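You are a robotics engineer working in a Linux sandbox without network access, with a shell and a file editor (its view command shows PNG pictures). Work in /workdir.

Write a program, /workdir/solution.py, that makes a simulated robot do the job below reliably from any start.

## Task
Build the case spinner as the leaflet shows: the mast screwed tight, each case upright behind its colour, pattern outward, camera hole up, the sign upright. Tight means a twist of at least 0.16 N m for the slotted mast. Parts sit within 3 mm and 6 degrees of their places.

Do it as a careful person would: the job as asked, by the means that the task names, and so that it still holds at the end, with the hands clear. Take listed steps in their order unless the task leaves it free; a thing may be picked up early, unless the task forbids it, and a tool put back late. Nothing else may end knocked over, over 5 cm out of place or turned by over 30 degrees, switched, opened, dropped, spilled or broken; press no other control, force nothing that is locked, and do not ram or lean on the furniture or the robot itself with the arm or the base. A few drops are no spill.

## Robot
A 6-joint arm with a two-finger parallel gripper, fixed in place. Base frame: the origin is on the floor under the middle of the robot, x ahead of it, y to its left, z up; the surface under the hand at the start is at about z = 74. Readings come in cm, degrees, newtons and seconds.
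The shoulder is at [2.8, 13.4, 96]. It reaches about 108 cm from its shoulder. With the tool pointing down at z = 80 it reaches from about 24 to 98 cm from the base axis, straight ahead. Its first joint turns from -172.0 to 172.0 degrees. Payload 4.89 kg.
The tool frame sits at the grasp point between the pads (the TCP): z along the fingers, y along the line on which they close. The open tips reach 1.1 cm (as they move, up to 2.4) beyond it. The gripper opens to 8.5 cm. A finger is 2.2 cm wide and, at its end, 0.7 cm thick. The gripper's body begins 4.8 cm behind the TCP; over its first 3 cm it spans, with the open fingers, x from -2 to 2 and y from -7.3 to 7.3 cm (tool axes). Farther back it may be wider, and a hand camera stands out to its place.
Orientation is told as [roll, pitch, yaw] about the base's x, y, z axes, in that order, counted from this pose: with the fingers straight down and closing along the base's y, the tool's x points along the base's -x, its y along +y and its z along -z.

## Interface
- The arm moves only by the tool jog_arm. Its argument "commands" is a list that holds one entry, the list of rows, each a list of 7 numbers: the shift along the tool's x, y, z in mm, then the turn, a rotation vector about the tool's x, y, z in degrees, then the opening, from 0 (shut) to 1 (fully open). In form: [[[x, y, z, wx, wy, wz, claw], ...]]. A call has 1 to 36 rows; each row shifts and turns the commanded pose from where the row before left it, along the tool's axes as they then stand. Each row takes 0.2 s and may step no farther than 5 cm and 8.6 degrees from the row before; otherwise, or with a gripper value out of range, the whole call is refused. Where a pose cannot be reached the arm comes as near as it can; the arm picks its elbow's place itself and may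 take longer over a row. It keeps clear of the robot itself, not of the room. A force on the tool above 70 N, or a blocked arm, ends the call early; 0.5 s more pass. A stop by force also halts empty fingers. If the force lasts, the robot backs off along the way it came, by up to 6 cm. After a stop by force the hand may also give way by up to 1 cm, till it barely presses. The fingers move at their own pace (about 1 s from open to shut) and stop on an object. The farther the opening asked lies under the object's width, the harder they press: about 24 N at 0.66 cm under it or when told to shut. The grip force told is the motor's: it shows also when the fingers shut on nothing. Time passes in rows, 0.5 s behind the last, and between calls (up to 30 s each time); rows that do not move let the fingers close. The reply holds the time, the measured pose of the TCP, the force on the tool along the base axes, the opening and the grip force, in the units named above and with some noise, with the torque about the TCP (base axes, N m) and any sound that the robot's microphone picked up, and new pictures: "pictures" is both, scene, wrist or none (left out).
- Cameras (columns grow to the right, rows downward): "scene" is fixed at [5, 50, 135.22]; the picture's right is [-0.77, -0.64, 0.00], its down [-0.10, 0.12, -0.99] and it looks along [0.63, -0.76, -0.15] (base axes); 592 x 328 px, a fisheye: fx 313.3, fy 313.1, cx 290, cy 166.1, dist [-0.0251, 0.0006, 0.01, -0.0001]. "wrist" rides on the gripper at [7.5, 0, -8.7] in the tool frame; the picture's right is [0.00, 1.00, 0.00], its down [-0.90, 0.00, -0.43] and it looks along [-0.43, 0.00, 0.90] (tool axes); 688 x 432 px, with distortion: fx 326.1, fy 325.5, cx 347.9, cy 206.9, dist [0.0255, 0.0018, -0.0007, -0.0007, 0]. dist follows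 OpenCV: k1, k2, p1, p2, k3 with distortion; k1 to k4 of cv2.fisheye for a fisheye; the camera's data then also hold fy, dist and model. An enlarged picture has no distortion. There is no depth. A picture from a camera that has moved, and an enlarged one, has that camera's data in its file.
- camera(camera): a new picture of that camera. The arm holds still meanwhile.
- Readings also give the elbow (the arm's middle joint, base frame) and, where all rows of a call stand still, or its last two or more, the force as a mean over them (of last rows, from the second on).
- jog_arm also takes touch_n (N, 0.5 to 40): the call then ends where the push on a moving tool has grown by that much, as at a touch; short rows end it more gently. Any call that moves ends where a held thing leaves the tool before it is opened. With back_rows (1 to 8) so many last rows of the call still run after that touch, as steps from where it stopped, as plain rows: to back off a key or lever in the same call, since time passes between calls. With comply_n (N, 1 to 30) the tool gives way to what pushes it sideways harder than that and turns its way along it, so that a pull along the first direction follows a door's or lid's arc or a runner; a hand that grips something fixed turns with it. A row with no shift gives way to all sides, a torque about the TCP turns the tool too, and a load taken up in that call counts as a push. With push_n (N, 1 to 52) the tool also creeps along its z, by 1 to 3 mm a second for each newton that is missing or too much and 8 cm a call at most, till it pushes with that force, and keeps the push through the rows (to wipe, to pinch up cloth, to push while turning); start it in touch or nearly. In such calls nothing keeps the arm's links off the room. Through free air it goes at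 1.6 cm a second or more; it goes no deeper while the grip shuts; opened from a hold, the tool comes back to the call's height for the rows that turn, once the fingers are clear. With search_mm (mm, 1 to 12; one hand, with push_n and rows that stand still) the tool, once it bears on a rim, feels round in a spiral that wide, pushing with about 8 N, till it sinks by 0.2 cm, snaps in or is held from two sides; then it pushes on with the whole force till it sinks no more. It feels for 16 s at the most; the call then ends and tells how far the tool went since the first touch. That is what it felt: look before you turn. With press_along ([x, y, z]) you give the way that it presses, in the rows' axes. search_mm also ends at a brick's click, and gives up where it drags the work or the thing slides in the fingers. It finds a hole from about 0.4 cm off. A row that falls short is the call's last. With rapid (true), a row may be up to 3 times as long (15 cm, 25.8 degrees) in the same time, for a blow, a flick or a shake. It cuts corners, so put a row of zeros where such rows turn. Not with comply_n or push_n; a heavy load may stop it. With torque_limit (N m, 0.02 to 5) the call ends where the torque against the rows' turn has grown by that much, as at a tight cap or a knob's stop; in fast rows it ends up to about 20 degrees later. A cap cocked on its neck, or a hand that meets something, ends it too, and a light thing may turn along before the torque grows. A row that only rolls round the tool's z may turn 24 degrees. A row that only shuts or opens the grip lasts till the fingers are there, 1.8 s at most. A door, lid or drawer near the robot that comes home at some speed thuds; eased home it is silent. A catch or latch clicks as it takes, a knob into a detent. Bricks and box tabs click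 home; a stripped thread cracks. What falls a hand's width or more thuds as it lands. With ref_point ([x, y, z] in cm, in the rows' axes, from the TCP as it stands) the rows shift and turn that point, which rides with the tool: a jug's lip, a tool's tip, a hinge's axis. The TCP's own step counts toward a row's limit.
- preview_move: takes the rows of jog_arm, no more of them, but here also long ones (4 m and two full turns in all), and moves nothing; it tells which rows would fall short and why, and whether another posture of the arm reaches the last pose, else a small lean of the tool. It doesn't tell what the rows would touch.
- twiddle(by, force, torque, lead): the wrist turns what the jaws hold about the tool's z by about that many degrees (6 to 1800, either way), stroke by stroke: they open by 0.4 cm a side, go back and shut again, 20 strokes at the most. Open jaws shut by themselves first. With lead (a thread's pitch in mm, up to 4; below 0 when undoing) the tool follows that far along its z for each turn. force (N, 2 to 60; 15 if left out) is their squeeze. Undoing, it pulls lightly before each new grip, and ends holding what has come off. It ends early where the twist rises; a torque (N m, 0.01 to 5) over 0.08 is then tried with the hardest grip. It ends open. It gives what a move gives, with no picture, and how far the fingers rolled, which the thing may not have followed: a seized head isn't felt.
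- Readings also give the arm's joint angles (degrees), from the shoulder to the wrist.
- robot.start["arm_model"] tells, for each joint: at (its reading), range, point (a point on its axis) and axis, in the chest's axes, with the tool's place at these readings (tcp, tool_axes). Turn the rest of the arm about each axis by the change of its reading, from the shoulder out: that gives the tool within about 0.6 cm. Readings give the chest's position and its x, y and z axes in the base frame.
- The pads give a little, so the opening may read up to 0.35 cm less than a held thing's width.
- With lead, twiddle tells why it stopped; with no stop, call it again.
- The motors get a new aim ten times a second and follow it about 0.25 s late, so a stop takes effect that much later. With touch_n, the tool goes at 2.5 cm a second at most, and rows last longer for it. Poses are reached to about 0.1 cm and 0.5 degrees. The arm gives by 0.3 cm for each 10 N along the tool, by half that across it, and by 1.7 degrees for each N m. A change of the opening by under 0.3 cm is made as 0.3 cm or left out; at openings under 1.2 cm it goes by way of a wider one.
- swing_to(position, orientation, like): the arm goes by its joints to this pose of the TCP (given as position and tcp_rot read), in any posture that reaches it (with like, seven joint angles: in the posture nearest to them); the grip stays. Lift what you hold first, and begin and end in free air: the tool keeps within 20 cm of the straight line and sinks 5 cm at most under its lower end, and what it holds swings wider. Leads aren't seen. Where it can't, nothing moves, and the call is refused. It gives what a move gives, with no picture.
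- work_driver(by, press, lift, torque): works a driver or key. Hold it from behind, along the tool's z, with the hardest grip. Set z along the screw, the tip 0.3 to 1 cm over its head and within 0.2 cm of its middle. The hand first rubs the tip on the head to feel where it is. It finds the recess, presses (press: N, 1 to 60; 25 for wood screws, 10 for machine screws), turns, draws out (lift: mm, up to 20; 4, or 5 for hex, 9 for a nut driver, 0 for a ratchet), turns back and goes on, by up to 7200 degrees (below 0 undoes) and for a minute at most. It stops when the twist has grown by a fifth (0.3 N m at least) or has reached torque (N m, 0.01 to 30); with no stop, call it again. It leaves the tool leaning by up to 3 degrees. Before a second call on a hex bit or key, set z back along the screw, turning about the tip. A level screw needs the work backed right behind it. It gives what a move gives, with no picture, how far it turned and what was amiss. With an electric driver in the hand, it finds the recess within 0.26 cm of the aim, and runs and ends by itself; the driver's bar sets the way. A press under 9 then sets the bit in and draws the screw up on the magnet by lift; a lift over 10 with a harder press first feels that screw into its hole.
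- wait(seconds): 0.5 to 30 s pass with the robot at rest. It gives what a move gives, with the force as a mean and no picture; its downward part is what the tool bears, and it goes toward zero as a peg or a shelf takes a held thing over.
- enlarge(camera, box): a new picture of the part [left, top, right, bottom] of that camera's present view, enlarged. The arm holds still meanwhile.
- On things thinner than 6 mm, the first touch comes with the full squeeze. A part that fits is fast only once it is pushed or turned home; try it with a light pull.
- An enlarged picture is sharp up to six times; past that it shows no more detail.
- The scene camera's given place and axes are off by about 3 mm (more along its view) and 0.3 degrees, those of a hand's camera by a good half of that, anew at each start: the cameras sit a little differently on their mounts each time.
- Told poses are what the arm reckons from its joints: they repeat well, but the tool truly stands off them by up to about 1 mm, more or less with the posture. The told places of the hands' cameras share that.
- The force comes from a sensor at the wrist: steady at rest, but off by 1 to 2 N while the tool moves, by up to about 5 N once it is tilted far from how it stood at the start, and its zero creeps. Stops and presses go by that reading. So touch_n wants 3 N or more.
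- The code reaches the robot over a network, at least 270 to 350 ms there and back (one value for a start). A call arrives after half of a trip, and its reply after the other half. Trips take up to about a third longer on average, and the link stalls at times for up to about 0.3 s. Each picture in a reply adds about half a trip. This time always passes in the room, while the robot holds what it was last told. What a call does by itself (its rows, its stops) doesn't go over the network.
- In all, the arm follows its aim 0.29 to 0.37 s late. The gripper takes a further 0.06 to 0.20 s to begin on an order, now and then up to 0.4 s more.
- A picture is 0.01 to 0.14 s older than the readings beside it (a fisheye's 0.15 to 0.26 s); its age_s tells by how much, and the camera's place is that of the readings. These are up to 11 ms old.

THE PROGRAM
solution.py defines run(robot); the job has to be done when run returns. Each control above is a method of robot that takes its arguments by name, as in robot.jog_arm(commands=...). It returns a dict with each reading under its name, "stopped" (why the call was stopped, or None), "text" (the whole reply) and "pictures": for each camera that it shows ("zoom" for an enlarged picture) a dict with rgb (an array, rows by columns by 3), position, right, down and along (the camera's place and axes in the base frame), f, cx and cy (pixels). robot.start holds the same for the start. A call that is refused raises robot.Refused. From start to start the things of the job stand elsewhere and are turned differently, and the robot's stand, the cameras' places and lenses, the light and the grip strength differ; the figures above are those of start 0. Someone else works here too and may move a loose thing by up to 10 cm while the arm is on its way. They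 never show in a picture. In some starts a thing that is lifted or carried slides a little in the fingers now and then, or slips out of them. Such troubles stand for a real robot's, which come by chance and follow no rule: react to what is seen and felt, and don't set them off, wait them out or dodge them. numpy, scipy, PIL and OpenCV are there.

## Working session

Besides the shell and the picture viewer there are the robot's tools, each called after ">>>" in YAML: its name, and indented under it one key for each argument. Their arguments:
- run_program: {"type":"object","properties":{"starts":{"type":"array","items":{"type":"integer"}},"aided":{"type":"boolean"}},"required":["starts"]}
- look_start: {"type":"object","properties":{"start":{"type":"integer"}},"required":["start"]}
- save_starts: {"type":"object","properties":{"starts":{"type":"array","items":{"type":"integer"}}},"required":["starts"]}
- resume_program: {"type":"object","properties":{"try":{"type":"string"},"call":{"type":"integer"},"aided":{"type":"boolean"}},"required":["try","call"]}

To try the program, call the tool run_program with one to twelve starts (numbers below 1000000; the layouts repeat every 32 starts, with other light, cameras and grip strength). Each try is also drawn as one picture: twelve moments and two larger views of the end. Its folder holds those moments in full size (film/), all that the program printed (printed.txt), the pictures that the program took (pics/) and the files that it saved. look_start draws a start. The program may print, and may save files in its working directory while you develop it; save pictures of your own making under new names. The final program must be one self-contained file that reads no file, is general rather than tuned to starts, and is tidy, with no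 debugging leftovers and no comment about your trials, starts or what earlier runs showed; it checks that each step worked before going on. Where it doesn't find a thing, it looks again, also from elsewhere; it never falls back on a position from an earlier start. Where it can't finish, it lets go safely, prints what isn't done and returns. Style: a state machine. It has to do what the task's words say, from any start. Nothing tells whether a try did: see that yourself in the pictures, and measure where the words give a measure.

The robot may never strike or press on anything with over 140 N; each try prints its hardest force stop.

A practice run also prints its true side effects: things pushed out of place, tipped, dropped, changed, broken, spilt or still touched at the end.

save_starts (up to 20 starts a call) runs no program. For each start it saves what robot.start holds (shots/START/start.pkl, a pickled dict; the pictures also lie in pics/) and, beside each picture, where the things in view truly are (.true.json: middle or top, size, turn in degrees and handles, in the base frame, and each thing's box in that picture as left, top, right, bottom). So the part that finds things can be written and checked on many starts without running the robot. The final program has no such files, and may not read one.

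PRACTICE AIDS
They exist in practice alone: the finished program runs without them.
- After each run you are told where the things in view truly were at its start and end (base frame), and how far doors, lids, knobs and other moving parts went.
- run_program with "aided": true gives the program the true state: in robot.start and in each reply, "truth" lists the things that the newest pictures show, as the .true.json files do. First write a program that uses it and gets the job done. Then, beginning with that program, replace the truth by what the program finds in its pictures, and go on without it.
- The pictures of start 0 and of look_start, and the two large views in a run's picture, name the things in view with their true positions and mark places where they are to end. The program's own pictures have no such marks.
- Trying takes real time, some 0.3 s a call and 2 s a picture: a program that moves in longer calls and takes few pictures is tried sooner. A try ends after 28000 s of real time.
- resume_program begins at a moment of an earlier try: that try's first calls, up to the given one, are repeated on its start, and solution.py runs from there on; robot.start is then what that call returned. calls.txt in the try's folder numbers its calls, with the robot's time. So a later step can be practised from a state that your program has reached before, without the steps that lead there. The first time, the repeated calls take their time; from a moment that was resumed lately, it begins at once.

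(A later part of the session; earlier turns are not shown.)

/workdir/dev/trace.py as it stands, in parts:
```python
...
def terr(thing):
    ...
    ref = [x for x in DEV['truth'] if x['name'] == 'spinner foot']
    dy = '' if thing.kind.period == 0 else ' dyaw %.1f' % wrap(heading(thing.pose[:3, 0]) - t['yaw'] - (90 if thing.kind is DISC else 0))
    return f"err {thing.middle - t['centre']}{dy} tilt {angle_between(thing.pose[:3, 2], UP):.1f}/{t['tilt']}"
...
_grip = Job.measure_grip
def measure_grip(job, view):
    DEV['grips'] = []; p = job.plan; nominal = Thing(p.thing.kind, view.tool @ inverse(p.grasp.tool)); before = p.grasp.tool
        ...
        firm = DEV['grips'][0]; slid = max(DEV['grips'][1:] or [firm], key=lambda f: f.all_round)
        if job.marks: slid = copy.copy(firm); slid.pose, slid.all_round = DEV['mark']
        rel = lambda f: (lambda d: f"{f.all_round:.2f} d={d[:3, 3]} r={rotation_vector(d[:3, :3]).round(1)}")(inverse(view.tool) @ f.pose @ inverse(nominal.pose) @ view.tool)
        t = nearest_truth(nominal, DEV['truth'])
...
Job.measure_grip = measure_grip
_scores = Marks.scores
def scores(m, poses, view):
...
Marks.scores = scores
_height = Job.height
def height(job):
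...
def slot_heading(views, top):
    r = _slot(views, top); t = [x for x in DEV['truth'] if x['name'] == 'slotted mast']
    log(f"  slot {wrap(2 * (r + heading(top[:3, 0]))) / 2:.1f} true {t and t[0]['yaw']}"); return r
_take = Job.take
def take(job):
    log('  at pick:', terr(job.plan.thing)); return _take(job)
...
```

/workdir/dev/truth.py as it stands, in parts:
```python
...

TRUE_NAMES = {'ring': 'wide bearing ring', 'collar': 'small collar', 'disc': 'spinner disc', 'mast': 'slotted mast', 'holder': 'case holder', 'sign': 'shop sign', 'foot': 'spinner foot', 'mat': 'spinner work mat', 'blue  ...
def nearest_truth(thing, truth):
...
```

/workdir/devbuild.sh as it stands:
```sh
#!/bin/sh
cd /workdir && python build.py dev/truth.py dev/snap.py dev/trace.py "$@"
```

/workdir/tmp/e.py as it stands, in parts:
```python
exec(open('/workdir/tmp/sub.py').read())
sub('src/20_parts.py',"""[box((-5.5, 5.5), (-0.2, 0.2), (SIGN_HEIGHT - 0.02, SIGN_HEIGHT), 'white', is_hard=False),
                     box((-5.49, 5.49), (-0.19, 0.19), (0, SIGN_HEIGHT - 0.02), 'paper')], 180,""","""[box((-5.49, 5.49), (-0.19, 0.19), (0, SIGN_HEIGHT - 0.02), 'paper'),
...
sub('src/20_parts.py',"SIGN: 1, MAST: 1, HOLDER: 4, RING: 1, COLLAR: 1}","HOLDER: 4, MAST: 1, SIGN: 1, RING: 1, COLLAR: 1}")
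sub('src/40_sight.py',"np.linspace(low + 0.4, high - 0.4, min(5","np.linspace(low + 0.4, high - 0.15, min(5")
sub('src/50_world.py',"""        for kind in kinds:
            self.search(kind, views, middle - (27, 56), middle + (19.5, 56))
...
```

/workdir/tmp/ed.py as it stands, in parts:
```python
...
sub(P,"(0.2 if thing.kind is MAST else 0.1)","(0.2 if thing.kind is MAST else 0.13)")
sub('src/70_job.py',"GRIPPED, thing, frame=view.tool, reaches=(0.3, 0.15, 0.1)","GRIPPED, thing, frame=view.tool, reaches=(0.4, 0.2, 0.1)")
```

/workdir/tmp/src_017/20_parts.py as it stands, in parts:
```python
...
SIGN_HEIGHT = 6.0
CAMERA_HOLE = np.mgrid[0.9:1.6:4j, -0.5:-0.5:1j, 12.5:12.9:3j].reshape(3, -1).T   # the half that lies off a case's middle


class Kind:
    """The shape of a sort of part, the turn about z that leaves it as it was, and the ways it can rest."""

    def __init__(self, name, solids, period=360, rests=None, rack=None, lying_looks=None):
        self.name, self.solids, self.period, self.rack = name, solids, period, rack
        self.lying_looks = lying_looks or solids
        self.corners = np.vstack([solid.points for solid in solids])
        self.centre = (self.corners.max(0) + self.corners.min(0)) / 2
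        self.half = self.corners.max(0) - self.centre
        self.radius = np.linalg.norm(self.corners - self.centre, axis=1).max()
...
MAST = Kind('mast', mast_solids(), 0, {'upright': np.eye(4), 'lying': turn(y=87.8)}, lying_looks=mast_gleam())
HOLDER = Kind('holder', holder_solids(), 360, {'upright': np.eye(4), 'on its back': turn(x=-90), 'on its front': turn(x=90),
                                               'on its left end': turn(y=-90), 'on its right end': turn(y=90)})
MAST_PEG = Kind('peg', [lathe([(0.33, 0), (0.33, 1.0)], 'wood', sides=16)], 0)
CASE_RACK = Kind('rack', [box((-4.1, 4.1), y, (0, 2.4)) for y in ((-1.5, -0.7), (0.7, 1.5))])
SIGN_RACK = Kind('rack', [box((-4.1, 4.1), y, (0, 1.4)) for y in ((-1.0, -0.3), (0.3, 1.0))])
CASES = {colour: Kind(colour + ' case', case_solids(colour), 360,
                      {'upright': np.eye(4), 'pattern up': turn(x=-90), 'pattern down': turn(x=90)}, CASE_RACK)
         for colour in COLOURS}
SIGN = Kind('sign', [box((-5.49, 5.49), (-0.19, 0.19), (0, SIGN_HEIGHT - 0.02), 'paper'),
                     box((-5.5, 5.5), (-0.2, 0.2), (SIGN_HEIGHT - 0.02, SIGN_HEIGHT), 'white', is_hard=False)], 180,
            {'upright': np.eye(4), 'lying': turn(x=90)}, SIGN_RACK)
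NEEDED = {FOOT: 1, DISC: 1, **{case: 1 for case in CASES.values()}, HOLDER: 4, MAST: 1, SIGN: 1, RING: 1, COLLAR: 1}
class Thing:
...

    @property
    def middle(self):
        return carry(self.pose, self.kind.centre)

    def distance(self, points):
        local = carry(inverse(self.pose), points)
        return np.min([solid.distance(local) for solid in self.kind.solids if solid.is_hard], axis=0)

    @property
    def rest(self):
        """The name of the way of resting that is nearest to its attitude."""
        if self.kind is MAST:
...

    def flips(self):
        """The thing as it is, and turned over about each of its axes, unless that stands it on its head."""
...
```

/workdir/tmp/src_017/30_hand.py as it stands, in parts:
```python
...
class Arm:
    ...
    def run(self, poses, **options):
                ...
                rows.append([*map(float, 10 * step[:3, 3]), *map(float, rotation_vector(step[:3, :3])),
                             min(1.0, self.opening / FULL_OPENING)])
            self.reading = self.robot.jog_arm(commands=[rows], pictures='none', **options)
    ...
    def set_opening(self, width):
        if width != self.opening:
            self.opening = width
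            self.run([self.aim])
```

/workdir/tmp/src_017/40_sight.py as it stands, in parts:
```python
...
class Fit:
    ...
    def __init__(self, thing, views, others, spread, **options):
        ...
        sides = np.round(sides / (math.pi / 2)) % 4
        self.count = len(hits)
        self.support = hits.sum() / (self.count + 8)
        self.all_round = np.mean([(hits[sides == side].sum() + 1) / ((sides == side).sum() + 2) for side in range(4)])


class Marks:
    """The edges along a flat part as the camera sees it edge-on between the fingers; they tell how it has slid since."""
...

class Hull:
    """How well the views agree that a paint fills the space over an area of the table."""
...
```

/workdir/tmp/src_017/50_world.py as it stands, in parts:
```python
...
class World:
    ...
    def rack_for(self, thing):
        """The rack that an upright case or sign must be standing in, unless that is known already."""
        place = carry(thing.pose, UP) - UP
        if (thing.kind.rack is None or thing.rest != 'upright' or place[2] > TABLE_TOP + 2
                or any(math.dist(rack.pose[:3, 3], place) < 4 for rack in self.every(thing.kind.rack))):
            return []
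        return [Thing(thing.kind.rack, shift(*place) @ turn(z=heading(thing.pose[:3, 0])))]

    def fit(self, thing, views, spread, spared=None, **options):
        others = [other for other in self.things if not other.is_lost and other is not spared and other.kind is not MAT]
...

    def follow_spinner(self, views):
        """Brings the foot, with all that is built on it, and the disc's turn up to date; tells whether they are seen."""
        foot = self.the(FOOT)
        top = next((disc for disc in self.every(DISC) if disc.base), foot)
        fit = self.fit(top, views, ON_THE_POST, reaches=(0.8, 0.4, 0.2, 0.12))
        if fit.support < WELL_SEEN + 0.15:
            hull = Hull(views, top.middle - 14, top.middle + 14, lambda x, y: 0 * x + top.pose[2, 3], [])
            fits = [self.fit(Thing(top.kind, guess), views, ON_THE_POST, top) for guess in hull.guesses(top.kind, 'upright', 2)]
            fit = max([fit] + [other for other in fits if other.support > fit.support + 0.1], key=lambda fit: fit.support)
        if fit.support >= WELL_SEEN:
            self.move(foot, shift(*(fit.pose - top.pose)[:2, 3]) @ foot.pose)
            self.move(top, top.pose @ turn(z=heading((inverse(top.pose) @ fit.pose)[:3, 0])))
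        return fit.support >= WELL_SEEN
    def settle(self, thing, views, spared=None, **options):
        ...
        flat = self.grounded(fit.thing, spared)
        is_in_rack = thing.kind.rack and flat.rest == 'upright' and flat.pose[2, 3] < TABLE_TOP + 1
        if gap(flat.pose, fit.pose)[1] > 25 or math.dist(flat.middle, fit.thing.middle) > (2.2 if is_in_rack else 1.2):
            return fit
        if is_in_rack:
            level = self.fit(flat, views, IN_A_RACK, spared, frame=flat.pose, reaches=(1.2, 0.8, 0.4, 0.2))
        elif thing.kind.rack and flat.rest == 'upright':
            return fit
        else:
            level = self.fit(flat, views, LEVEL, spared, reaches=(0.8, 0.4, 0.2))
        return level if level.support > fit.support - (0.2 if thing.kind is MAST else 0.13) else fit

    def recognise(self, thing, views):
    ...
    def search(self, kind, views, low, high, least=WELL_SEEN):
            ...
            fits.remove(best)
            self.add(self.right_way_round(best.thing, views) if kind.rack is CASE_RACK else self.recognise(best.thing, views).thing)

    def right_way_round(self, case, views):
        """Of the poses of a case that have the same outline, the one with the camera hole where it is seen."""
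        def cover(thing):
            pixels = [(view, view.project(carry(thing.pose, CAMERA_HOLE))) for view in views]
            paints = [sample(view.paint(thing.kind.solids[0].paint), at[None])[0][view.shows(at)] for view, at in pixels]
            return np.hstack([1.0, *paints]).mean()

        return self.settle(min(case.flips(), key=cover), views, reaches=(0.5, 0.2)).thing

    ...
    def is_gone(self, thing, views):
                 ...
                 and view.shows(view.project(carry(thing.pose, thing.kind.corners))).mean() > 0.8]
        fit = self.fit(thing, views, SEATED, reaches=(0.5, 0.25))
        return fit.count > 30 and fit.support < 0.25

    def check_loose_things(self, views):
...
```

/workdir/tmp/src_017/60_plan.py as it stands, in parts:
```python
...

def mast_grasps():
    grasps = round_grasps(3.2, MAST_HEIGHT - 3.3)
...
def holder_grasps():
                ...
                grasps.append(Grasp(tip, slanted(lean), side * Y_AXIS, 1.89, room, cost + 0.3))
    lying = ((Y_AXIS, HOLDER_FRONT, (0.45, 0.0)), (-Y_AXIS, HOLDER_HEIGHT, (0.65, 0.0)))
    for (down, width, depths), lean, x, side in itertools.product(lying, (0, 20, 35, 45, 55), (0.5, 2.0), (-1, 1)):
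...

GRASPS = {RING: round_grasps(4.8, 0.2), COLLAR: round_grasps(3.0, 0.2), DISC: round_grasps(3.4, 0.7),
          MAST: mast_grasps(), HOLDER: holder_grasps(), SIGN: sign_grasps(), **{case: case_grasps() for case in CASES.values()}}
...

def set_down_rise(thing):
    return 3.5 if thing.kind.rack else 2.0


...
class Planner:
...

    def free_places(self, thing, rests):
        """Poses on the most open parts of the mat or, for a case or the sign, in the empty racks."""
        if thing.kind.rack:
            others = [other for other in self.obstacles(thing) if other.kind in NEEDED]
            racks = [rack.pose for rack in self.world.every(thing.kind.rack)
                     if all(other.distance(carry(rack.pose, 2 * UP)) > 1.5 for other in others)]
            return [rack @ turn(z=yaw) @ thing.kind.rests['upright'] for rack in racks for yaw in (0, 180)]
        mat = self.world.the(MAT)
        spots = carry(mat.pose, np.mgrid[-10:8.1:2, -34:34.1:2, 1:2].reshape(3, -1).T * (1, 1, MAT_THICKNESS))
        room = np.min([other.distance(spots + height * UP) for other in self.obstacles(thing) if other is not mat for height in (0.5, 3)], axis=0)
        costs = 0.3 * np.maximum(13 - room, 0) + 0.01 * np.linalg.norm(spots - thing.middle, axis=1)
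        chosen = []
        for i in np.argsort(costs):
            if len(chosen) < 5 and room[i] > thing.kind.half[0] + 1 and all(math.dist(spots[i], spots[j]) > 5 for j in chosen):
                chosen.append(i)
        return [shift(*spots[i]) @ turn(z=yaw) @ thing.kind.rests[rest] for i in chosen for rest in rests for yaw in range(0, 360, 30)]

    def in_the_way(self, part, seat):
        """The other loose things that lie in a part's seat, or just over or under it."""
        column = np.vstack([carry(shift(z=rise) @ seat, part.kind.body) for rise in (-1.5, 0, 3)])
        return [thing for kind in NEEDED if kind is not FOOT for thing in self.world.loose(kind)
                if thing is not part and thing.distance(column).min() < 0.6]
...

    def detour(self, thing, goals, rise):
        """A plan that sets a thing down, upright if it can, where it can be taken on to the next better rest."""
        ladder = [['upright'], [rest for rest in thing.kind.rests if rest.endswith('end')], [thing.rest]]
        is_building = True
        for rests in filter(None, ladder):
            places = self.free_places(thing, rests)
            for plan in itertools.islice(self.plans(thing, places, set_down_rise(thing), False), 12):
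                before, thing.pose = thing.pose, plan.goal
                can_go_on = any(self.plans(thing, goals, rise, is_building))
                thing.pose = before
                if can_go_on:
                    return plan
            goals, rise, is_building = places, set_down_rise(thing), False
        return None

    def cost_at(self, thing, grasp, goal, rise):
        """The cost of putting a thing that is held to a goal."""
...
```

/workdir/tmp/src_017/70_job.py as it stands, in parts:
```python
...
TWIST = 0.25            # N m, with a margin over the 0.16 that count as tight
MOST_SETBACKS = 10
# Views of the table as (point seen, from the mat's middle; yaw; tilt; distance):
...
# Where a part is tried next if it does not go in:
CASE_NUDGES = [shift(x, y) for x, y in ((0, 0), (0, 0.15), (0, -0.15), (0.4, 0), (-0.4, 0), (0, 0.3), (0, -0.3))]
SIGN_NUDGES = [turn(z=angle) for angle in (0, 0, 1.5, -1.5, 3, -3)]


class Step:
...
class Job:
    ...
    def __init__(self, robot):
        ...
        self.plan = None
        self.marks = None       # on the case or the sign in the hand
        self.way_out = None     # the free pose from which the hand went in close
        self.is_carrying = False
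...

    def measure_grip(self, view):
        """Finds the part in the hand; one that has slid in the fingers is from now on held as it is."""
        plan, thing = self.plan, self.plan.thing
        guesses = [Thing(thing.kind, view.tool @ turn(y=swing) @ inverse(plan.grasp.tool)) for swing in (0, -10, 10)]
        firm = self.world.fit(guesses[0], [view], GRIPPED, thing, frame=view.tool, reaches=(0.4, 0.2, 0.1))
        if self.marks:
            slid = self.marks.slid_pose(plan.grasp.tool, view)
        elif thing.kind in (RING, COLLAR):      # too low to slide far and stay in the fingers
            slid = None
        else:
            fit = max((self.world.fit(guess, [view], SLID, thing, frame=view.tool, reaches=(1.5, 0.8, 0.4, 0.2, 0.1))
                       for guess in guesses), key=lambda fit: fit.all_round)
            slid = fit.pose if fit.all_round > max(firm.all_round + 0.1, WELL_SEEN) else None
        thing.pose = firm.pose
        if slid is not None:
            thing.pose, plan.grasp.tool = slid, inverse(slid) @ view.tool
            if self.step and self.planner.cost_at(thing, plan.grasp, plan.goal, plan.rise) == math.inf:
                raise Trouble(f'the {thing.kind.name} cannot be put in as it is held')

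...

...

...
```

View /workdir/tmp/a.png

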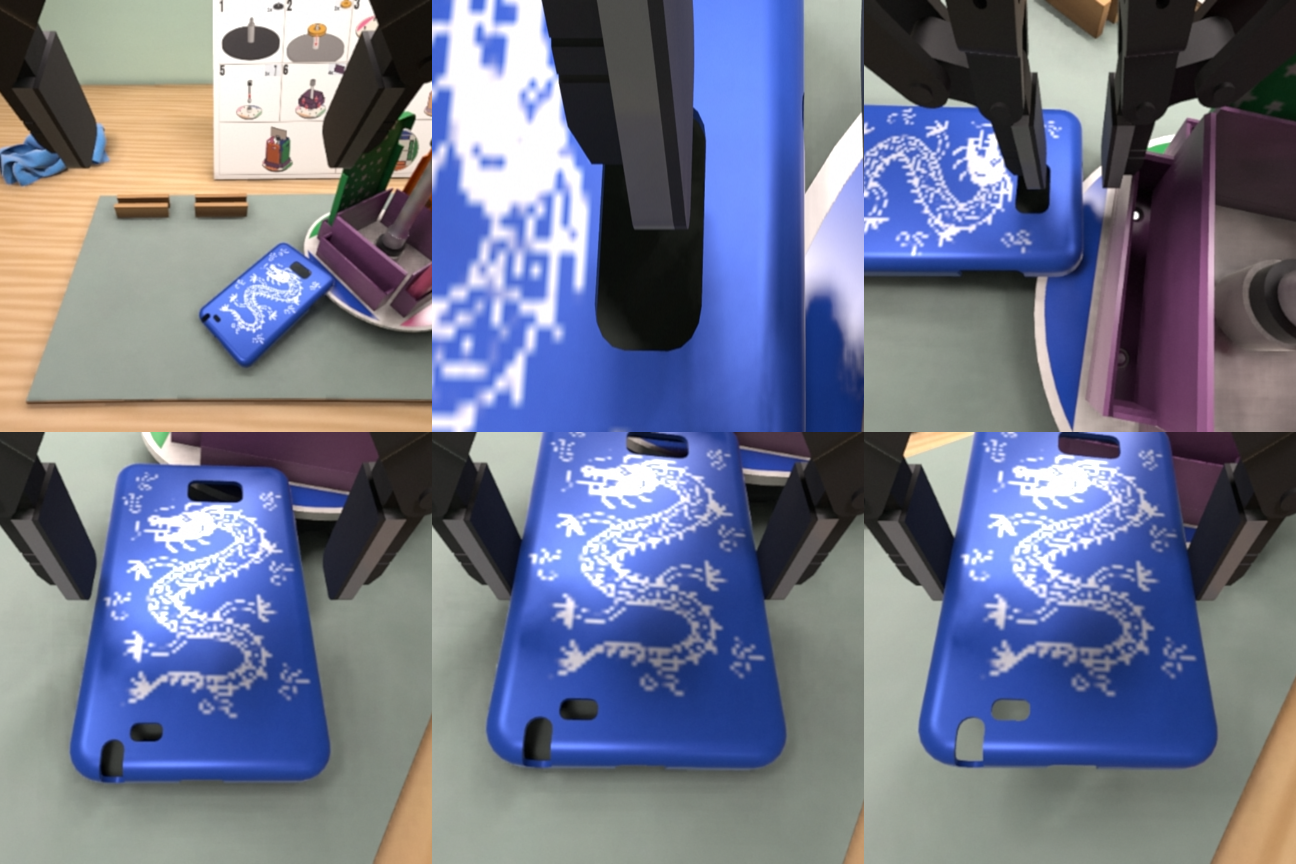

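```bash
cd /workdir && OMP_NUM_THREADS=1 python - <<'EOF'
exec(open('/workdir/tmp/rv.py').read().split("if __name__")[0])
ims=[]
for run in ('017_start131','017_start154','017_start156','017_start157'):
    L=looks(run,'reach')[-2:-1]+looks(run,'check')[-2:]+looks(run,'review')[-3:]+looks(run,'survey')[4:8]
    got={}
    for c in L:
        job,v=at(run,c); S=job.world.every(SIGN)
        if not S:
            S=job_at(run,[s['call'] for s in snaps(run) if s['tag']=='choose'][0],'choose')[0]; v.camera=S.camera; S=S.world.every(SIGN)
        t=S[0]; e=carry(inverse(t.pose),v.eye[:3,3]); sd=np.sign(e[1]); q=abs(e[1])/np.linalg.norm(e)**2
        x,z=np.meshgrid(np.linspace(-5.7,5.7,300)*-sd,np.linspace(6.2,-.2,170))
        P=v.project(carry(t.pose,np.stack([x,0*x+.2*sd,z],-1)))
        if v.shows(P).mean()>.95 and q>got.get(sd,(0,))[0]: got[sd]=(q,sample(v.rgb,P)[...,::-1])
    ims.append(np.vstack([got.get(s,(0,np.zeros((170,300,3))))[1] for s in (-1,1)]))
cv2.imwrite('tmp/a.png',np.hstack(ims).clip(0,255).astype(np.uint8))
EOF
```

```text
(no output)
```

View /workdir/tmp/a.png

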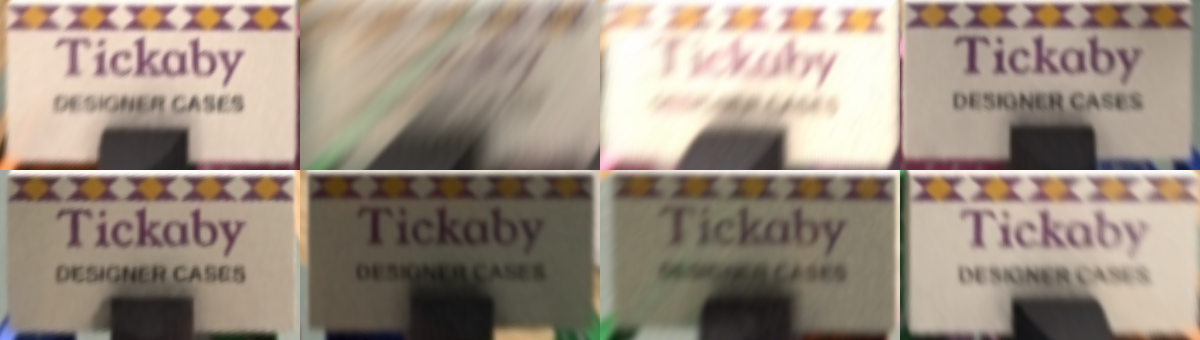

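```bash
cd /workdir && for k in ring disc collar mast case sign; do echo -n "$k: "; (python tmp/st.py 017 all; python tmp/st.py 015 all) | grep -E "^([a-z]* )?$k " | grep -v DETOUR | grep -o ' h[-0-9.]*[0-9]' | tr -d '\nh' | cut -c1-420; done; python tmp/st.py 017 all | grep "^sign" | cut -c1-200; grep -A3 "jog_arm.*felt\|search\b" runs/017_start15[467]/log.txt | grep -o "\['.*" | head -8 | cut -c1-250
```

```text
ring:  0.02 -0.04 -0.01 -0.01 -0.01 -0.01 0.02 4.36 4.39 0.01 -0.00 0.02 -0.01 -0.03 0.02 -0.03 -0.01 -0.02
disc:  3.43 3.45 -0.00 0.02 0.02 -0.03 -0.04 -0.03 0.04 0.05 0.01 0.01 0.03 0.03 0.02 -0.03 -0.01 -0.03
collar:  -0.03 -0.09 -0.06 -0.09 -0.03 -0.06 -0.04 0.85 0.83 -0.06 1.51 1.49 0.53 1.27 0.14 -0.03 0.90 0.86 0.88 -0.01 -0.03
mast:  0.48 0.46 0.50 0.51 0.51 0.50 0.51 0.47 0.50 0.47
case:  0.08 0.09 0.03 0.10 0.11 0.02 0.17 0.02 0.10 0.19 1.70 1.70 1.72 1.76 1.75 1.79 1.61 1.62 2.16 2.21 2.21 2.17 2.19 2.17 2.18 2.18 2.19 2.21 2.22 2.16 2.18 2.18 2.12 2.18 2.14 2.19 2.15 2.19 2.17 2.20 2.16 2.17 2.15 2.16 2.15 2.19 2.12 2.18 2.12 2.12 2.17 2.15 2.13 2.14 2.11 2.15 -0.29 1.82 1.80 1.72 1.72 1.69 1.69 1.80 1.77 1.44 1.46 1.29 1.27 0.96 1.00 2.22 3.01 2.59 2.61 2.52 2.50 2.10 2.04 2.07 2.07 2.57 2.58 2.5
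sign:  0.11 0.06 1.49 1.52 0.11 1.43 1.41 1.39 1.42 -0.01 -0.02 1.56 1.54 1.51 1.52 0.08
sign c0.3 @379 h0.11 s=.83 [.05 . .07] [-.1 .2 .]
sign c0.4 @623 h0.06 s=.84 [-.02 -.01 .04] [.1 .2 -.1]
sign c0.4 @420 h1.49 h1.52 h0.11 s=.77 [-.1 -.01 .09] [-.1 .3 -.7]
sign c0.3 @404 h1.43 h1.41 h1.39 h1.42 h-0.01 h-0.02 s=.80 [-.06 .04 .06] [.2 -.1 -.1]
```

```bash
cd /workdir && python - <<'EOF'
exec(open('/workdir/tmp/sub.py').read())
P='src/20_parts.py'
sub(P,"""CAMERA_HOLE = np.mgrid[0.9:1.6:4j, -0.5:-0.5:1j, 12.5:12.9:3j].reshape(3, -1).T   # the half that lies off a case's middle
""","""CAMERA_HOLE = np.mgrid[0.9:1.6:4j, -0.5:-0.5:1j, 12.5:12.9:3j].reshape(3, -1).T   # the half that lies off a case's middle
SIGN_BAND = np.mgrid[-5:5:25j, 0:0:1j, 5.2:5.6:2j].reshape(3, -1).T                 # the pattern along the sign's top
BOX_RESTS = {'upright': np.eye(4), 'on its back': turn(x=-90), 'on its front': turn(x=90),
             'on its left end': turn(y=-90), 'on its right end': turn(y=90)}
""")
sub(P,'''    """The shape of a sort of part, the turn about z that leaves it as it was, and the ways it can rest."""

    def __init__(self, name, solids, period=360, rests=None, rack=None, lying_looks=None):
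        self.name, self.solids, self.period, self.rack = name, solids, period, rack
''','''    """The shape of a sort of part, the turn about z that leaves it as it was, and the ways it can rest.

    A flat part also has a rack to stand in, and a mark: points that lack its paint and so tell which way round it is.
    """

    def __init__(self, name, solids, period=360, rests=None, rack=None, mark=None, lying_looks=None):
        self.name, self.solids, self.period, self.rack, self.mark = name, solids, period, rack, mark
''')
sub(P,"""HOLDER = Kind('holder', holder_solids(), 360, {'upright': np.eye(4), 'on its back': turn(x=-90), 'on its front': turn(x=90),
                                               'on its left end': turn(y=-90), 'on its right end': turn(y=90)})
""","""HOLDER = Kind('holder', holder_solids(), 360, BOX_RESTS)
""")
sub(P,"""CASES = {colour: Kind(colour + ' case', case_solids(colour), 360,
                      {'upright': np.eye(4), 'pattern up': turn(x=-90), 'pattern down': turn(x=90)}, CASE_RACK)
         for colour in COLOURS}
""","""CASES = {colour: Kind(colour + ' case', case_solids(colour), 360, BOX_RESTS, CASE_RACK, CAMERA_HOLE) for colour in COLOURS}
""")
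sub(P,"""'white', is_hard=False)], 180,
            {'upright': np.eye(4), 'lying': turn(x=90)}, SIGN_RACK)""","""'white', is_hard=False)],
            180, BOX_RESTS, SIGN_RACK, SIGN_BAND)""")
sub(P,'''    def flips(self):''','''    @property
    def is_on_edge(self):
        """Whether it is a flat part that stands as it would in a rack."""
        return self.kind.rack is not None and abs(self.pose[2, 1]) < 0.7

    @property
    def footing(self):
        """The frame that has its origin under the thing's middle, and z up as it rests."""
        return self.pose @ inverse(self.kind.rests[self.rest])

    def flips(self):''')

P='src/30_hand.py'
sub(P,'''        if width != self.opening:
            self.opening = width
''','''        if min(width, FULL_OPENING) != self.opening:
            self.opening = min(width, FULL_OPENING)
''')
sub(P,"""                             min(1.0, self.opening / FULL_OPENING)])""","""                             self.opening / FULL_OPENING])""")

P='src/40_sight.py'
s=open(P).read(); a=s.index('class Marks:'); b=s.index('class Hull:'); open(P,'w').write(s[:a]+s[b:])
sub(P,"""        self.support = hits.sum() / (self.count + 8)
""","""        self.support = hits.sum() / (self.count + 8)
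        self.is_refuted = self.count > 30 and self.support < 0.25
""")
sub(P,"        self.count = len(hits)\n","        self.count = len(hits)\n")

P='src/50_world.py'
sub(P,'''        """The rack that an upright case or sign must be standing in, unless that is known already."""
        place = carry(thing.pose, UP) - UP
        if (thing.kind.rack is None or thing.rest != 'upright' or place[2] > TABLE_TOP + 2
                or any(math.dist(rack.pose[:3, 3], place) < 4 for rack in self.every(thing.kind.rack))):
            return []
        return [Thing(thing.kind.rack, shift(*place) @ turn(z=heading(thing.pose[:3, 0])))]
''','''        """The rack that an upright case or sign must be standing in, unless that is known already."""
        place, racks = carry(thing.pose, UP) - UP, self.every(thing.kind.rack)
        if (thing.kind.rack is None or thing.rest != 'upright' or place[2] > TABLE_TOP + 2
                or len(racks) == sum(kind.rack is thing.kind.rack for kind in NEEDED)
                or any(math.dist(rack.pose[:3, 3], place) < 4 for rack in racks)):
            return []
        return [Thing(thing.kind.rack, shift(*place) @ turn(z=heading(thing.pose[:3, 0])))]
''')
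sub(P,'''    def follow_spinner(self, views):
        """Brings the foot, with all that is built on it, and the disc's turn up to date; tells whether they are seen."""
        foot = self.the(FOOT)
        top = next((disc for disc in self.every(DISC) if disc.base), foot)
        fit = self.fit(top, views, ON_THE_POST, reaches=(0.8, 0.4, 0.2, 0.12))
        if fit.support < WELL_SEEN + 0.15:
            hull = Hull(views, top.middle - 14, top.middle + 14, lambda x, y: 0 * x + top.pose[2, 3], [])
            fits = [self.fit(Thing(top.kind, guess), views, ON_THE_POST, top) for guess in hull.guesses(top.kind, 'upright', 2)]
''','''    def follow_spinner(self, views):
        """Brings the foot, with all that is built on it, and the disc's turn up to date; tells whether they are still there."""
        foot = self.the(FOOT)
        top = next((disc for disc in self.every(DISC) if disc.base), foot)
        holders = [Solid(carry(inverse(top.pose) @ holder.pose, solid.points), solid.paint)
                   for holder in self.every(HOLDER) if holder.base for solid in HOLDER.solids]
        whole = Kind('spinner', top.kind.solids + holders, top.kind.period)
        fit = self.fit(Thing(whole, top.pose), views, ON_THE_POST, top, reaches=(0.8, 0.4, 0.2, 0.12))
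        if fit.support < WELL_SEEN + 0.15:
            hull = Hull(views, top.middle - 14, top.middle + 14, lambda x, y: 0 * x + top.pose[2, 3], [])
            fits = [self.fit(Thing(whole, guess), views, ON_THE_POST, top) for guess in hull.guesses(top.kind, 'upright', 2)]
''')
sub(P,'''[:3, 0])))
        return fit.support >= WELL_SEEN
''','''[:3, 0])))
        return not fit.is_refuted
''')
sub(P,'''        is_in_rack = thing.kind.rack and flat.rest == 'upright' and flat.pose[2, 3] < TABLE_TOP + 1
        if gap(flat.pose, fit.pose)[1] > 25 or math.dist(flat.middle, fit.thing.middle) > (2.2 if is_in_rack else 1.2):
            return fit
        if is_in_rack:
            level = self.fit(flat, views, IN_A_RACK, spared, frame=flat.pose, reaches=(1.2, 0.8, 0.4, 0.2))
        elif thing.kind.rack and flat.rest == 'upright':
            return fit
        else:
            level = self.fit(flat, views, LEVEL, spared, reaches=(0.8, 0.4, 0.2))
        return level if level.support > fit.support - (0.2 if thing.kind is MAST else 0.13) else fit
''','''        distance, angle = math.dist(flat.middle, fit.thing.middle), gap(flat.pose, fit.pose)[1]
        if angle > 25 or distance > (2.2 if flat.is_on_edge else 1.2) or (flat.is_on_edge and flat.footing[2, 3] > TABLE_TOP + 1):
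            return fit
        if flat.is_on_edge:
            level = self.fit(flat, views, IN_A_RACK, spared, frame=flat.footing, reaches=(1.2, 0.8, 0.4, 0.2))
        else:
            level = self.fit(flat, views, LEVEL, spared, reaches=(0.8, 0.4, 0.2))
        leeway = 0.25 if thing.kind is MAST or (distance < 0.35 and angle < 4) else 0.13
        return level if level.support > fit.support - leeway else fit
''')
sub(P,"self.add(self.right_way_round(best.thing, views) if kind.rack is CASE_RACK else self.recognise(best.thing, views).thing)",
      "self.add(self.right_way_round(best.thing, views) if kind.rack else self.recognise(best.thing, views).thing)")
sub(P,'''    def right_way_round(self, case, views):
        """Of the poses of a case that have the same outline, the one with the camera hole where it is seen."""
        def cover(thing):
            pixels = [(view, view.project(carry(thing.pose, CAMERA_HOLE))) for view in views]
''','''    def right_way_round(self, part, views):
        """Of the poses of a flat part that have the same outline, the one with its mark where that is seen."""
        def cover(thing):
            pixels = [(view, view.project(carry(thing.pose, thing.kind.mark))) for view in views]
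''')
sub(P,"min(case.flips(), key=cover)","min(part.flips(), key=cover)")
sub(P,'''        fit = self.fit(thing, views, SEATED, reaches=(0.5, 0.25))
        return fit.count > 30 and fit.support < 0.25
''','''        return self.fit(thing, views, SEATED, reaches=(0.5, 0.25)).is_refuted
''')

P='src/60_plan.py'
sub(P,'''def mast_grasps():''','''def lying_grasps(down, width, depths, offsets=(0.5, 2.0), rooms=(2.0, 1.2), frame=np.eye(4)):
    """Grasps along a frame's z axis on a part that lies on a face; they lean along its x axis, so that it can be stood up."""
    grasps = []
    for lean, x, side, depth, room, end in itertools.product((0, 20, 35, 45, 55), offsets, (-1, 1), depths, rooms, (-1, 1)):
        tip = np.array([-end * x, 0, width / 2]) + down * (depth - corner_drop(lean))
        grasps.append(Grasp(tip, slanted(end * lean, down), side * UP, width, room, 1.0 - depth, can_build=False))
        grasps[-1].tool = frame @ grasps[-1].tool
    return grasps


def mast_grasps():''')
s=open(P).read(); a=s.index("    lying = ((Y_AXIS, HOLDER_FRONT"); b=s.index("GRASPS = {")
open(P,'w').write(s[:a]+'''    return grasps + lying_grasps(Y_AXIS, HOLDER_FRONT, (0.45, 0.0)) + lying_grasps(-Y_AXIS, HOLDER_HEIGHT, (0.65, 0.0))


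def case_grasps():
    """A hollow case sits firmly by a top corner, with the camera outside that; lying, it just fits into the open hand."""
    grasps = [Grasp(np.array([3.25 * side, 0, CASE_HEIGHT - 1.1]) + depth * slanted(lean), slanted(lean), -side * Y_AXIS,
                    1.14, room, 1.7 - depth)
              for side in (-1, 1) for lean in range(-40, 41, 10) for depth in (1.7, 1.2) for room in (2.0, 1.3)]
    across = shift(-CASE_HALF, 0, CASE_HEIGHT / 2) @ turn(y=90)
    return grasps + [grasp for down in (Y_AXIS, -Y_AXIS)
                     for grasp in lying_grasps(down, 2 * CASE_HALF, (0.43,), (-0.8, -2.5), (0.8,), across)]


def sign_grasps():
    grasps = [Grasp(np.array([x, 0, SIGN_HEIGHT - 3.4 + corner_drop(lean)]), slanted(lean), side * Y_AXIS, 0.4, room, 0.15 * abs(x))
              for x in (0, -2, 2, -3.5, 3.5) for lean in range(-45, 46, 15) for side in (-1, 1) for room in (2.0, 1.2)]
    return grasps + [grasp for down in (Y_AXIS, -Y_AXIS) for grasp in lying_grasps(down, SIGN_HEIGHT, (0.11,), (-0.8, 1.5))]


'''+s[b:])
sub(P,'''def set_down_rise(thing):
    return 3.5 if thing.kind.rack else 2.0
''','''def set_down_rise(thing):
    return 3.5 if thing.kind.rack else 2.0
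''')
s=open(P).read(); a=s.index("    def free_places("); b=s.index("    def in_the_way(")
open(P,'w').write(s[:a]+'''    def free_places(self, thing, rests):
        """Poses on the most open parts of the mat or, for a flat part on edge, in the empty racks."""
        mat, others = self.world.the(MAT), self.obstacles(thing)
        racks = [rack.pose for rack in self.world.every(thing.kind.rack)
                 if all(other.distance(carry(rack.pose, 2 * UP)) > 1.5 for other in others if other.kind in NEEDED)]
        spots = carry(mat.pose, np.mgrid[-10:8.1:2, -34:34.1:2, 1:2].reshape(3, -1).T * (1, 1, MAT_THICKNESS))
        room = np.min([other.distance(spots + height * UP) for other in others if other is not mat for height in (0.5, 3)], axis=0)
        costs = 0.3 * np.maximum(13 - room, 0) + 0.01 * np.linalg.norm(spots - thing.middle, axis=1)
        places = []
        for attitude in (thing.kind.rests[rest] for rest in rests):
            if Thing(thing.kind, attitude).is_on_edge:
                places += [rack @ turn(z=yaw) @ attitude for rack in racks for yaw in (0, 180)]
                continue
            radius, chosen = np.linalg.norm(carry(attitude, thing.kind.corners)[:, :2], axis=1).max(), []
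            for i in np.argsort(costs):
                if len(chosen) < 5 and room[i] > radius + 0.9 and all(math.dist(spots[i], spots[j]) > 5 for j in chosen):
                    chosen.append(i)
            places += [shift(*spots[i]) @ turn(z=yaw) @ attitude for i in chosen for yaw in range(0, 360, 30)]
        return places

'''+s[b:])

P='src/70_job.py'
sub(P,'''CASE_NUDGES = [shift(x, y) for x, y in ((0, 0), (0, 0.15), (0, -0.15), (0.4, 0), (-0.4, 0), (0, 0.3), (0, -0.3))]
SIGN_NUDGES = [turn(z=angle) for angle in (0, 0, 1.5, -1.5, 3, -3)]
''','''CASE_NUDGES = [shift(x, y) for x, y in ((0, 0), (0, 0.15), (0, -0.15), (0.4, 0), (-0.4, 0), (0, 0.3), (0, -0.3))]
SIGN_NUDGES = [turn(z=angle) for angle in (0, 0, 1.5, -1.5, 3, -3)]
RACK_NUDGES = [shift(y=y) for y in (0, 0.8, 0, 0.15, -0.15, 0.3, -0.3, 0.45, -0.45, 0.6, -0.6)]    # the second finds the rim
''')
sub(P,"        self.marks = None       # on the case or the sign in the hand\n","")
sub(P,"        self.marks = Marks(thing.kind, grasp.tool, self.look()) if thing.kind.rack else None\n","")
s=open(P).read(); a=s.index("    def measure_grip("); b=s.index("    def follow_goal(")
open(P,'w').write(s[:a]+'''    def measure_grip(self, view):
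        """Finds the part in the hand; one that is seen to have slid in the fingers is from now on held as it is.

        A ring is too low to slide far, and a flat part that is held by its faces is seen edge-on, which hides a slide.
        """
        plan, thing = self.plan, self.plan.thing
        guesses = [Thing(thing.kind, view.tool @ turn(y=swing) @ inverse(plan.grasp.tool)) for swing in (0, -10, 10)]
        firm = self.world.fit(guesses[0], [view], GRIPPED, thing, frame=view.tool, reaches=(0.8, 0.4, 0.2, 0.1)[not thing.kind.rack:])
        thing.pose = firm.pose
        if thing.kind in (RING, COLLAR) or (thing.kind.rack and plan.grasp.can_build):
            return
        slid = max((self.world.fit(guess, [view], SLID, thing, frame=view.tool, reaches=(1.5, 0.8, 0.4, 0.2, 0.1))
                    for guess in guesses), key=lambda fit: fit.all_round)
        if slid.all_round > max(firm.all_round + 0.1, WELL_SEEN):
            thing.pose, plan.grasp.tool = slid.pose, inverse(slid.pose) @ view.tool
            if self.step and self.planner.cost_at(thing, plan.grasp, plan.goal, plan.rise) == math.inf:
                raise Trouble(f'the {thing.kind.name} cannot be put in as it is held')

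'''+s[b:])
s=open(P).read(); a=s.index("    def above_goal("); b=s.index("    def centre_in_slot(")
open(P,'w').write(s[:a]+'''    def above_goal(self, is_measured=True):
        """The part's pose when it is lined up: high enough for a slide that is not seen, and off a holder's tall wall."""
        margin = SAG if self.plan.thing.kind.rack or not is_measured else 0.0
        aside = 0.0 if self.step is None or self.step.base.kind is not HOLDER else 0.3 if is_measured else 1.2
        return shift(z=self.plan.rise + margin) @ self.plan.goal @ shift(y=-aside)

    def line_up(self, nudge):
        """Measures the part in the hand and its place in one picture, and moves it right above that."""
        for _ in range(4):
            view = self.look()
            self.measure_grip(view)
            if self.step:
                self.follow_goal(view)
            now, wanted = self.plan.thing.pose, self.above_goal() @ nudge
            distance, angle = gap(now, wanted)
            if angle < 0.7:
                wanted[:3, :3] = now[:3, :3]
            self.go(wanted @ inverse(now) @ self.arm.aim, stride=1.0, swing=3.0)
            if distance < 0.2 and angle < 1.5:
                return

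    def feel_way_down(self):
        """Lowers the lined-up part to a little under its goal at most; tells whether it came to bear on something."""
        x, y, z = (self.plan.goal - self.above_goal())[:3, 3]
        ways = (0, 0, z + self.plan.rise), (x, y, z + self.plan.rise - 0.8), (x, y, z - 0.7)
        return self.arm.feel(*(shift(*way) @ self.arm.aim for way in ways), force=4 if self.plan.thing.kind.rack else 6, stride=0.2)

'''+s[b:])
sub(P,"self.above_goal(SAG)","self.above_goal(is_measured=False)")
sub(P,'''        if thing.kind.rack and thing.rest == 'upright':     # one that leans in its rack would jam there
            plumb = thing.levelled(carry(thing.pose, thing.kind.rack.centre))
''','''        if thing.is_on_edge and thing.footing[2, 2] > 0.98:     # one that leans in its rack would jam there
            plumb = thing.levelled(carry(thing.footing, thing.kind.rack.centre))
''')
s=open(P).read(); a=s.index("    def lower("); b=s.index("    def tighten(")
open(P,'w').write(s[:a]+'''    def lower(self):
        """Lowers the part till it bears on something; where that is not yet its place, it feels round or tries again."""
        kind, rim = self.plan.thing.kind, self.plan.rise - 0.6
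        home = 0.9 if kind.rack or kind is MAST else 0.45
        nudges = [np.eye(4)] * 4 if not kind.rack else RACK_NUDGES if not self.step else SIGN_NUDGES if kind is SIGN else CASE_NUDGES
        for nudge in nudges:
            self.line_up(nudge)
            self.way_out = self.arm.aim
            is_borne = self.feel_way_down()
            if self.height() > home:
                self.measure_grip(self.look())
            if self.step and kind.rack is not CASE_RACK and home - 0.23 < self.height() < rim:
                self.arm.press_down(12, 3)
                if kind is SIGN and self.height() < home:
                    self.centre_in_slot()
            if is_borne and self.height() < home:
                return State.TIGHTEN if self.step and kind is MAST else State.RELEASE
            if kind.rack and not self.step:     # what goes well under the rack's rim is in the rack, however it has slid
                home = max(home, self.height() - 0.9)
            elif kind.rack and self.height() > rim:
                break
            self.go(self.way_out, stride=1.0)
        raise Trouble(f'the {kind.name} does not go into its place')

'''+s[b:])

P='dev/trace.py'
s=open(P).read(); a=s.index("_scores = Marks"); b=s.index("_height = "); open(P,'w').write(s[:a]+s[b:])
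sub(P,"        if job.marks: slid = copy.copy(firm); slid.pose, slid.all_round = DEV['mark']\n","")
sub('dev/truth.py',"'disc': 'spinner disc',","'disc': 'spinner disc', 'spinner': 'spinner disc',")
sub(P,"(90 if thing.kind is DISC else 0)","(90 if thing.kind.name in ('disc', 'spinner') else 0)")
EOF
cat tmp/p1.py
```

```text
exec(open('/workdir/tmp/common.py').read())
import json
class R:
    class Refused(Exception): pass
def layout(n,flip):
    st=pickle.load(open(f'/workdir/shots/{n}/start.pkl','rb'))
    T={}
    for c in ('wrist','scene'):
        for t in json.load(open(f'/workdir/shots/{n}/pics/000_{c}.true.json'))['things']: T[(t['name'],tuple(t['centre']))]=t
    r=R(); r.start=st; job=Job(r); W=job.world
    for t in T.values():
        th=truth_thing(t)
        if th is None and t['name']=='case holder':
            Rm=turn(z=t['yaw'])@turn(x=t['tilt']*(1 if flip else -1)); th=Thing(HOLDER,shift(*t['centre'])@Rm@shift(*-HOLDER.centre))
        if th is None and t['name']=='slotted mast':
            Rm=turn(z=t.get('yaw',0)+180*flip)@turn(y=87.8); th=Thing(MAST,shift(*t['centre'])@Rm@shift(*-MAST.centre))
        if th: W.add(th)
    OFF={'pink':-20,'green':-32,'orange':20,'blue':32}
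    c=[c for c in OFF if W.every(CASES[c])][0]; f=(W.the(CASES[c]).middle[:2]-(11.3,OFF[c])).round(1)
    if not W.every(FOOT): W.add(Thing(FOOT,shift(*f,74.8)))
    for c in OFF:
        if not W.every(CASES[c]): W.add(truth_thing(dict(name=c+' x case',centre=[f[0]+11.3,f[1]+OFF[c],82.3],yaw=-90,tilt=92)))
    if not W.every(MAT): W.add(Thing(MAT,shift(*W.the(FOOT).middle[:2],74)))
    W.add(Thing(MAST_PEG,W.the(FOOT).pose@shift(3.5,-14)))
    return job
if __name__=='__main__':
  for a in sys.argv[1:]:
    n=int(a.rstrip('f')); job=layout(n,a.endswith('f')); W=job.world; P=job.planner; t0=time.process_time(); out=[]
    if W.missing(): out.append('missing '+','.join(k.name for k in W.missing()))
    W.missing=lambda:[]
    job.steps[0].part=W.the(FOOT); aim=job.arm.aim; prev=8.5
    for i in range(25):
        try: s=job.choose()
        except Trouble as e:
            out.append('!!'+str(e))
            due=next(d for st in job.stages for d in [[x for x in st if x.part is None]] if d)
            for x in due:
                if not W.loose(x.kind): W.add(Thing(x.kind,np.eye(4)))
                th=W.loose(x.kind)[0]; th.pose=x.seats()[0]; th.base=x.base.part; x.part=th
            continue
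        if s is State.SEARCH: W.add(Thing(COLLAR,W.the(FOOT).pose@shift(-5,13))); continue
        if s is not State.REACH: break
        p=job.plan; g=p.grasp; th=p.thing; tag=''
        hover=th.pose@g.tool@shift(z=-APPROACH)
        try:
            if len(P.route(aim,hover,min(g.opening,prev)))!=3: tag+='r'
            if len(P.route(shift(z=LIFT)@th.pose@g.tool,shift(z=p.rise+SAG)@p.goal@shift(y=-1.3*bool(job.step and job.step.base.kind is HOLDER))@g.tool,g.width,th,g))!=3: tag+='c'
        except Trouble: tag+='!!route'
        lean=angle_between((p.goal@g.tool)[:3,2],-UP)
        out.append(f"{'' if job.step else '~'}{th.kind.name[:2]}{p.cost:.1f}{'/%d'%round(lean) if lean>3 else ''}{tag}")
        prev=g.opening; th.pose=p.goal; aim=shift(z=RETREAT)@p.goal@g.tool
        if job.step: th.base=job.step.base.part; job.step.part=th
    print(a,f'{time.process_time()-t0:.0f}s',' '.join(out),flush=True)
```

```bash
cd /workdir && cat > tmp/p2.py <<'EOF'
exec(open('/workdir/tmp/rv.py').read().split("if __name__")[0])
def job_real(run,call,tag):
    Rb.start=pickle.load(open(f"/workdir/shots/{run.split('start')[1]}/start.pkl",'rb')); return job_at(run,call,tag)[0]
def play(job,n=6):
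    out=[]; job.is_in_doubt=False; K=job.arm.kinematics
    for i in range(n):
        t0=time.process_time()
        try: s=job.choose()
        except Trouble as e: out.append('!!'+str(e)); break
        if s is not State.REACH: break
        p=job.plan; th=p.thing; g=p.grasp; a=angle_between((th.pose@g.tool)[:3,2],-UP); b=angle_between((p.goal@g.tool)[:3,2],-UP)
        try: r=len(job.planner.route(shift(z=LIFT)@th.pose@g.tool,job.above_goal(False)@g.tool,g.width,th,g))
        except Trouble: r='!!route'
        th.pose=p.goal; out.append(f"{'STEP' if job.step else th.rest[-9:]} c{p.cost:.1f} {a:.0f}>{b:.0f} r{r} {time.process_time()-t0:.0f}s")
        if job.step: break
    return ' | '.join(out)
if __name__=='__main__':
    rng=np.random.default_rng(int(sys.argv[1]))
    print(play(job_real('017_start130',384,'choose')))
    for i in range(int(sys.argv[2])):
        run,call,tag=(('017_start130',384,'choose'),('017_start137',344,'choose'))[i%2]
        job=job_real(run,call,tag); W=job.world; th=W.the(CASES['blue'])
        if i%4>1:
            st=[s for s in job.steps if s.kind is th.kind][0]; job.accept(st,Thing(th.kind,st.seats()[0])); W.things.remove(th); W.things.append(st.part); th=W.the(SIGN)
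        while True:
            xy=W.the(MAT).middle[:2]+rng.uniform((-15,-35),(8,35)); rest=rng.choice(['on its back','on its front']); yaw=rng.uniform(0,360)
            th.pose=shift(*xy,74.8)@turn(z=yaw)@th.kind.rests[rest]
            if all(o.distance(carry(th.pose,th.kind.body)).min()>0.1 for o in W.things if o is not th and o.kind is not MAT): break
        print(th.kind.name[-4:],(xy-W.the(FOOT).middle[:2]).round(),rest[7:],round(yaw),play(job),flush=True)
EOF
OMP_NUM_THREADS=1 python tmp/p2.py 0 24 | grep -v Done
```

```text
upright c4.8 45>45 r3 0s | STEP c0.8 10>10 r3 1s
case [-15.  25.] front 12 upright c4.7 45>45 r3 0s | STEP c0.8 10>10 r3 1s
case [-12.  12.] front 222 upright c4.9 45>45 r3 0s | STEP c2.7 20>20 r3 1s
sign [-6. 35.] front 353 right end c4.0 45>45 r3 0s | STEP c2.3 45>45 r3 0s
sign [-12.  16.] front 189  left end c4.0 45>45 r3 0s | STEP c2.6 45>45 r2 0s
case [-14. -11.] back 54 upright c5.0 45>45 r3 0s | STEP c0.8 0>0 r3 0s
case [-5. 21.] front 19 !!there is no way to put the blue case in its holder
sign [ -6. -21.] back 33  left end c3.8 35>55 r3 0s | STEP c2.3 45>45 r3 0s
sign [ -2. -14.] front 72 right end c3.7 45>45 r3 0s | STEP c2.3 45>45 r3 0s
case [-0. 30.] back 344 !!there is no way to put the blue case in its holder
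case [-5. 17.] front 336 upright c4.9 35>55 r3 0s | STEP c2.7 20>20 r3 1s
sign [-12.  16.] front 334 right end c4.0 45>45 r3 0s | STEP c2.3 45>45 r3 0s
sign [ 6. 23.] back 84 !!there is no way to put the sign in the slot
case [-13. -11.] back 348 !!there is no way to put the blue case in its holder
case [-0. 32.] back 133 upright c5.0 45>45 r3 0s | STEP c1.9 20>20 r2 0s
sign [-6. 29.] front 16 right end c4.0 45>45 r3 0s | STEP c2.3 45>45 r3 0s
sign [ -6. -29.] front 235 right end c3.7 45>45 r3 0s | STEP c2.3 45>45 r3 0s
case [-9. 14.] front 46 !!there is no way to put the blue case in its holder
case [ -8. -16.] front 311 upright c4.8 45>45 r3 0s | STEP c2.7 20>20 r3 1s
sign [ -8. -22.] back 317  left end c3.7 35>55 r3 0s | STEP c2.3 45>45 r3 0s
sign [ 4. 12.] front 333 !!there is no way to put the sign in the slot
case [ 2. 25.] front 89 !!there is no way to put the blue case in its holder
case [-12.  12.] back 60 upright c4.9 45>45 r3 0s | STEP c1.9 20>20 r2 0s
sign [-6. 29.] front 202  left end c4.0 45>45 r3 0s | STEP c2.0 45>45 r3 0s
sign [ -2. -21.] front 188  left end c4.0 45>45 r3 0s | STEP c2.6 45>45 r2 0s
```

```bash
cd /workdir && python - <<'EOF'
exec(open('/workdir/tmp/sub.py').read())
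P='src/60_plan.py'
s=open(P).read(); a=s.index("    def detour("); b=s.index("    def cost_at(")
open(P,'w').write(s[:a]+'''    def detour(self, thing, goals, rise):
        """A plan that sets a thing down, upright if it can, where it can be taken on to its goal or to a better rest."""
        ladder = [['upright'], [rest for rest in thing.kind.rests if rest.endswith('end')], [thing.rest]]
        onward = [(goals, rise, True)]
        for rests in ladder:
            places = self.free_places(thing, rests)
            for plan in itertools.islice(self.plans(thing, places, set_down_rise(thing), False), 12):
                before, thing.pose = thing.pose, plan.goal
                can_go_on = any(any(self.plans(thing, *way)) for way in onward)
                thing.pose = before
                if can_go_on:
                    return plan
            onward.append((places, set_down_rise(thing), False))
        return None

'''+s[b:])
EOF
sed -i "s/print(th.kind.name\[-4:\]/r=play(job); ('!!' in r or r.count('|')>1) and print(th.kind.name[-4:]/; s/round(yaw),play(job),flush/round(yaw),r,flush/" tmp/p2.py
OMP_NUM_THREADS=1 python tmp/p2.py 0 60 | grep -v Done
```

```text
upright c4.8 45>45 r3 0s | STEP c0.8 10>10 r3 1s
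case [-5. 21.] front 19 its front c5.5 20>20 r3 1s | upright c5.0 45>45 r3 0s | STEP c1.2 10>10 r3 1s
case [-0. 30.] back 344  its back c5.3 20>20 r3 1s | upright c4.8 35>55 r3 0s | STEP c0.9 10>10 r3 1s
sign [ 6. 23.] back 84 !!there is no way to put the sign in the slot
case [-13. -11.] back 348  its back c5.5 20>20 r3 1s | upright c5.0 45>45 r3 0s | STEP c0.8 0>0 r3 0s
case [-9. 14.] front 46 its front c5.4 20>20 r3 1s | upright c4.6 45>45 r3 0s | STEP c0.8 10>10 r3 1s
sign [ 4. 12.] front 333 !!there is no way to put the sign in the slot
case [ 2. 25.] front 89 its front c5.2 20>20 r3 1s | upright c4.8 35>55 r3 0s | STEP c0.8 10>10 r3 1s
sign [-13.   0.] front 268 !!there is no way to put the sign in the slot
case [ -2. -27.] front 0 !!there is no way to put the blue case in its holder
case [ 1. 23.] back 304  its back c5.3 20>20 r3 1s | upright c5.4 35>55 r3 0s | STEP c1.9 20>20 r2 0s
case [ 1. 23.] back 323  its back c5.3 20>20 r3 1s | upright c4.8 35>55 r3 0s | STEP c0.9 10>10 r3 1s
case [ 1. 24.] back 273  its back c5.3 20>20 r3 1s | upright c4.6 35>55 r3 0s | STEP c1.9 20>20 r2 0s
case [-10.  14.] back 250  its back c5.3 20>20 r3 1s | upright c4.8 35>55 r3 0s | STEP c0.9 10>10 r3 1s
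sign [-7. 10.] front 201 !!there is no way to put the sign in the slot
```

```bash
cd /workdir && sed -i 's/^MOST_SETBACKS = 10/MOST_SETBACKS = 12/' src/70_job.py && python tmp/mk.py 017_start130 384 choose && ./devbuild.sh dev/resume.py
```

```text
(no output)
```

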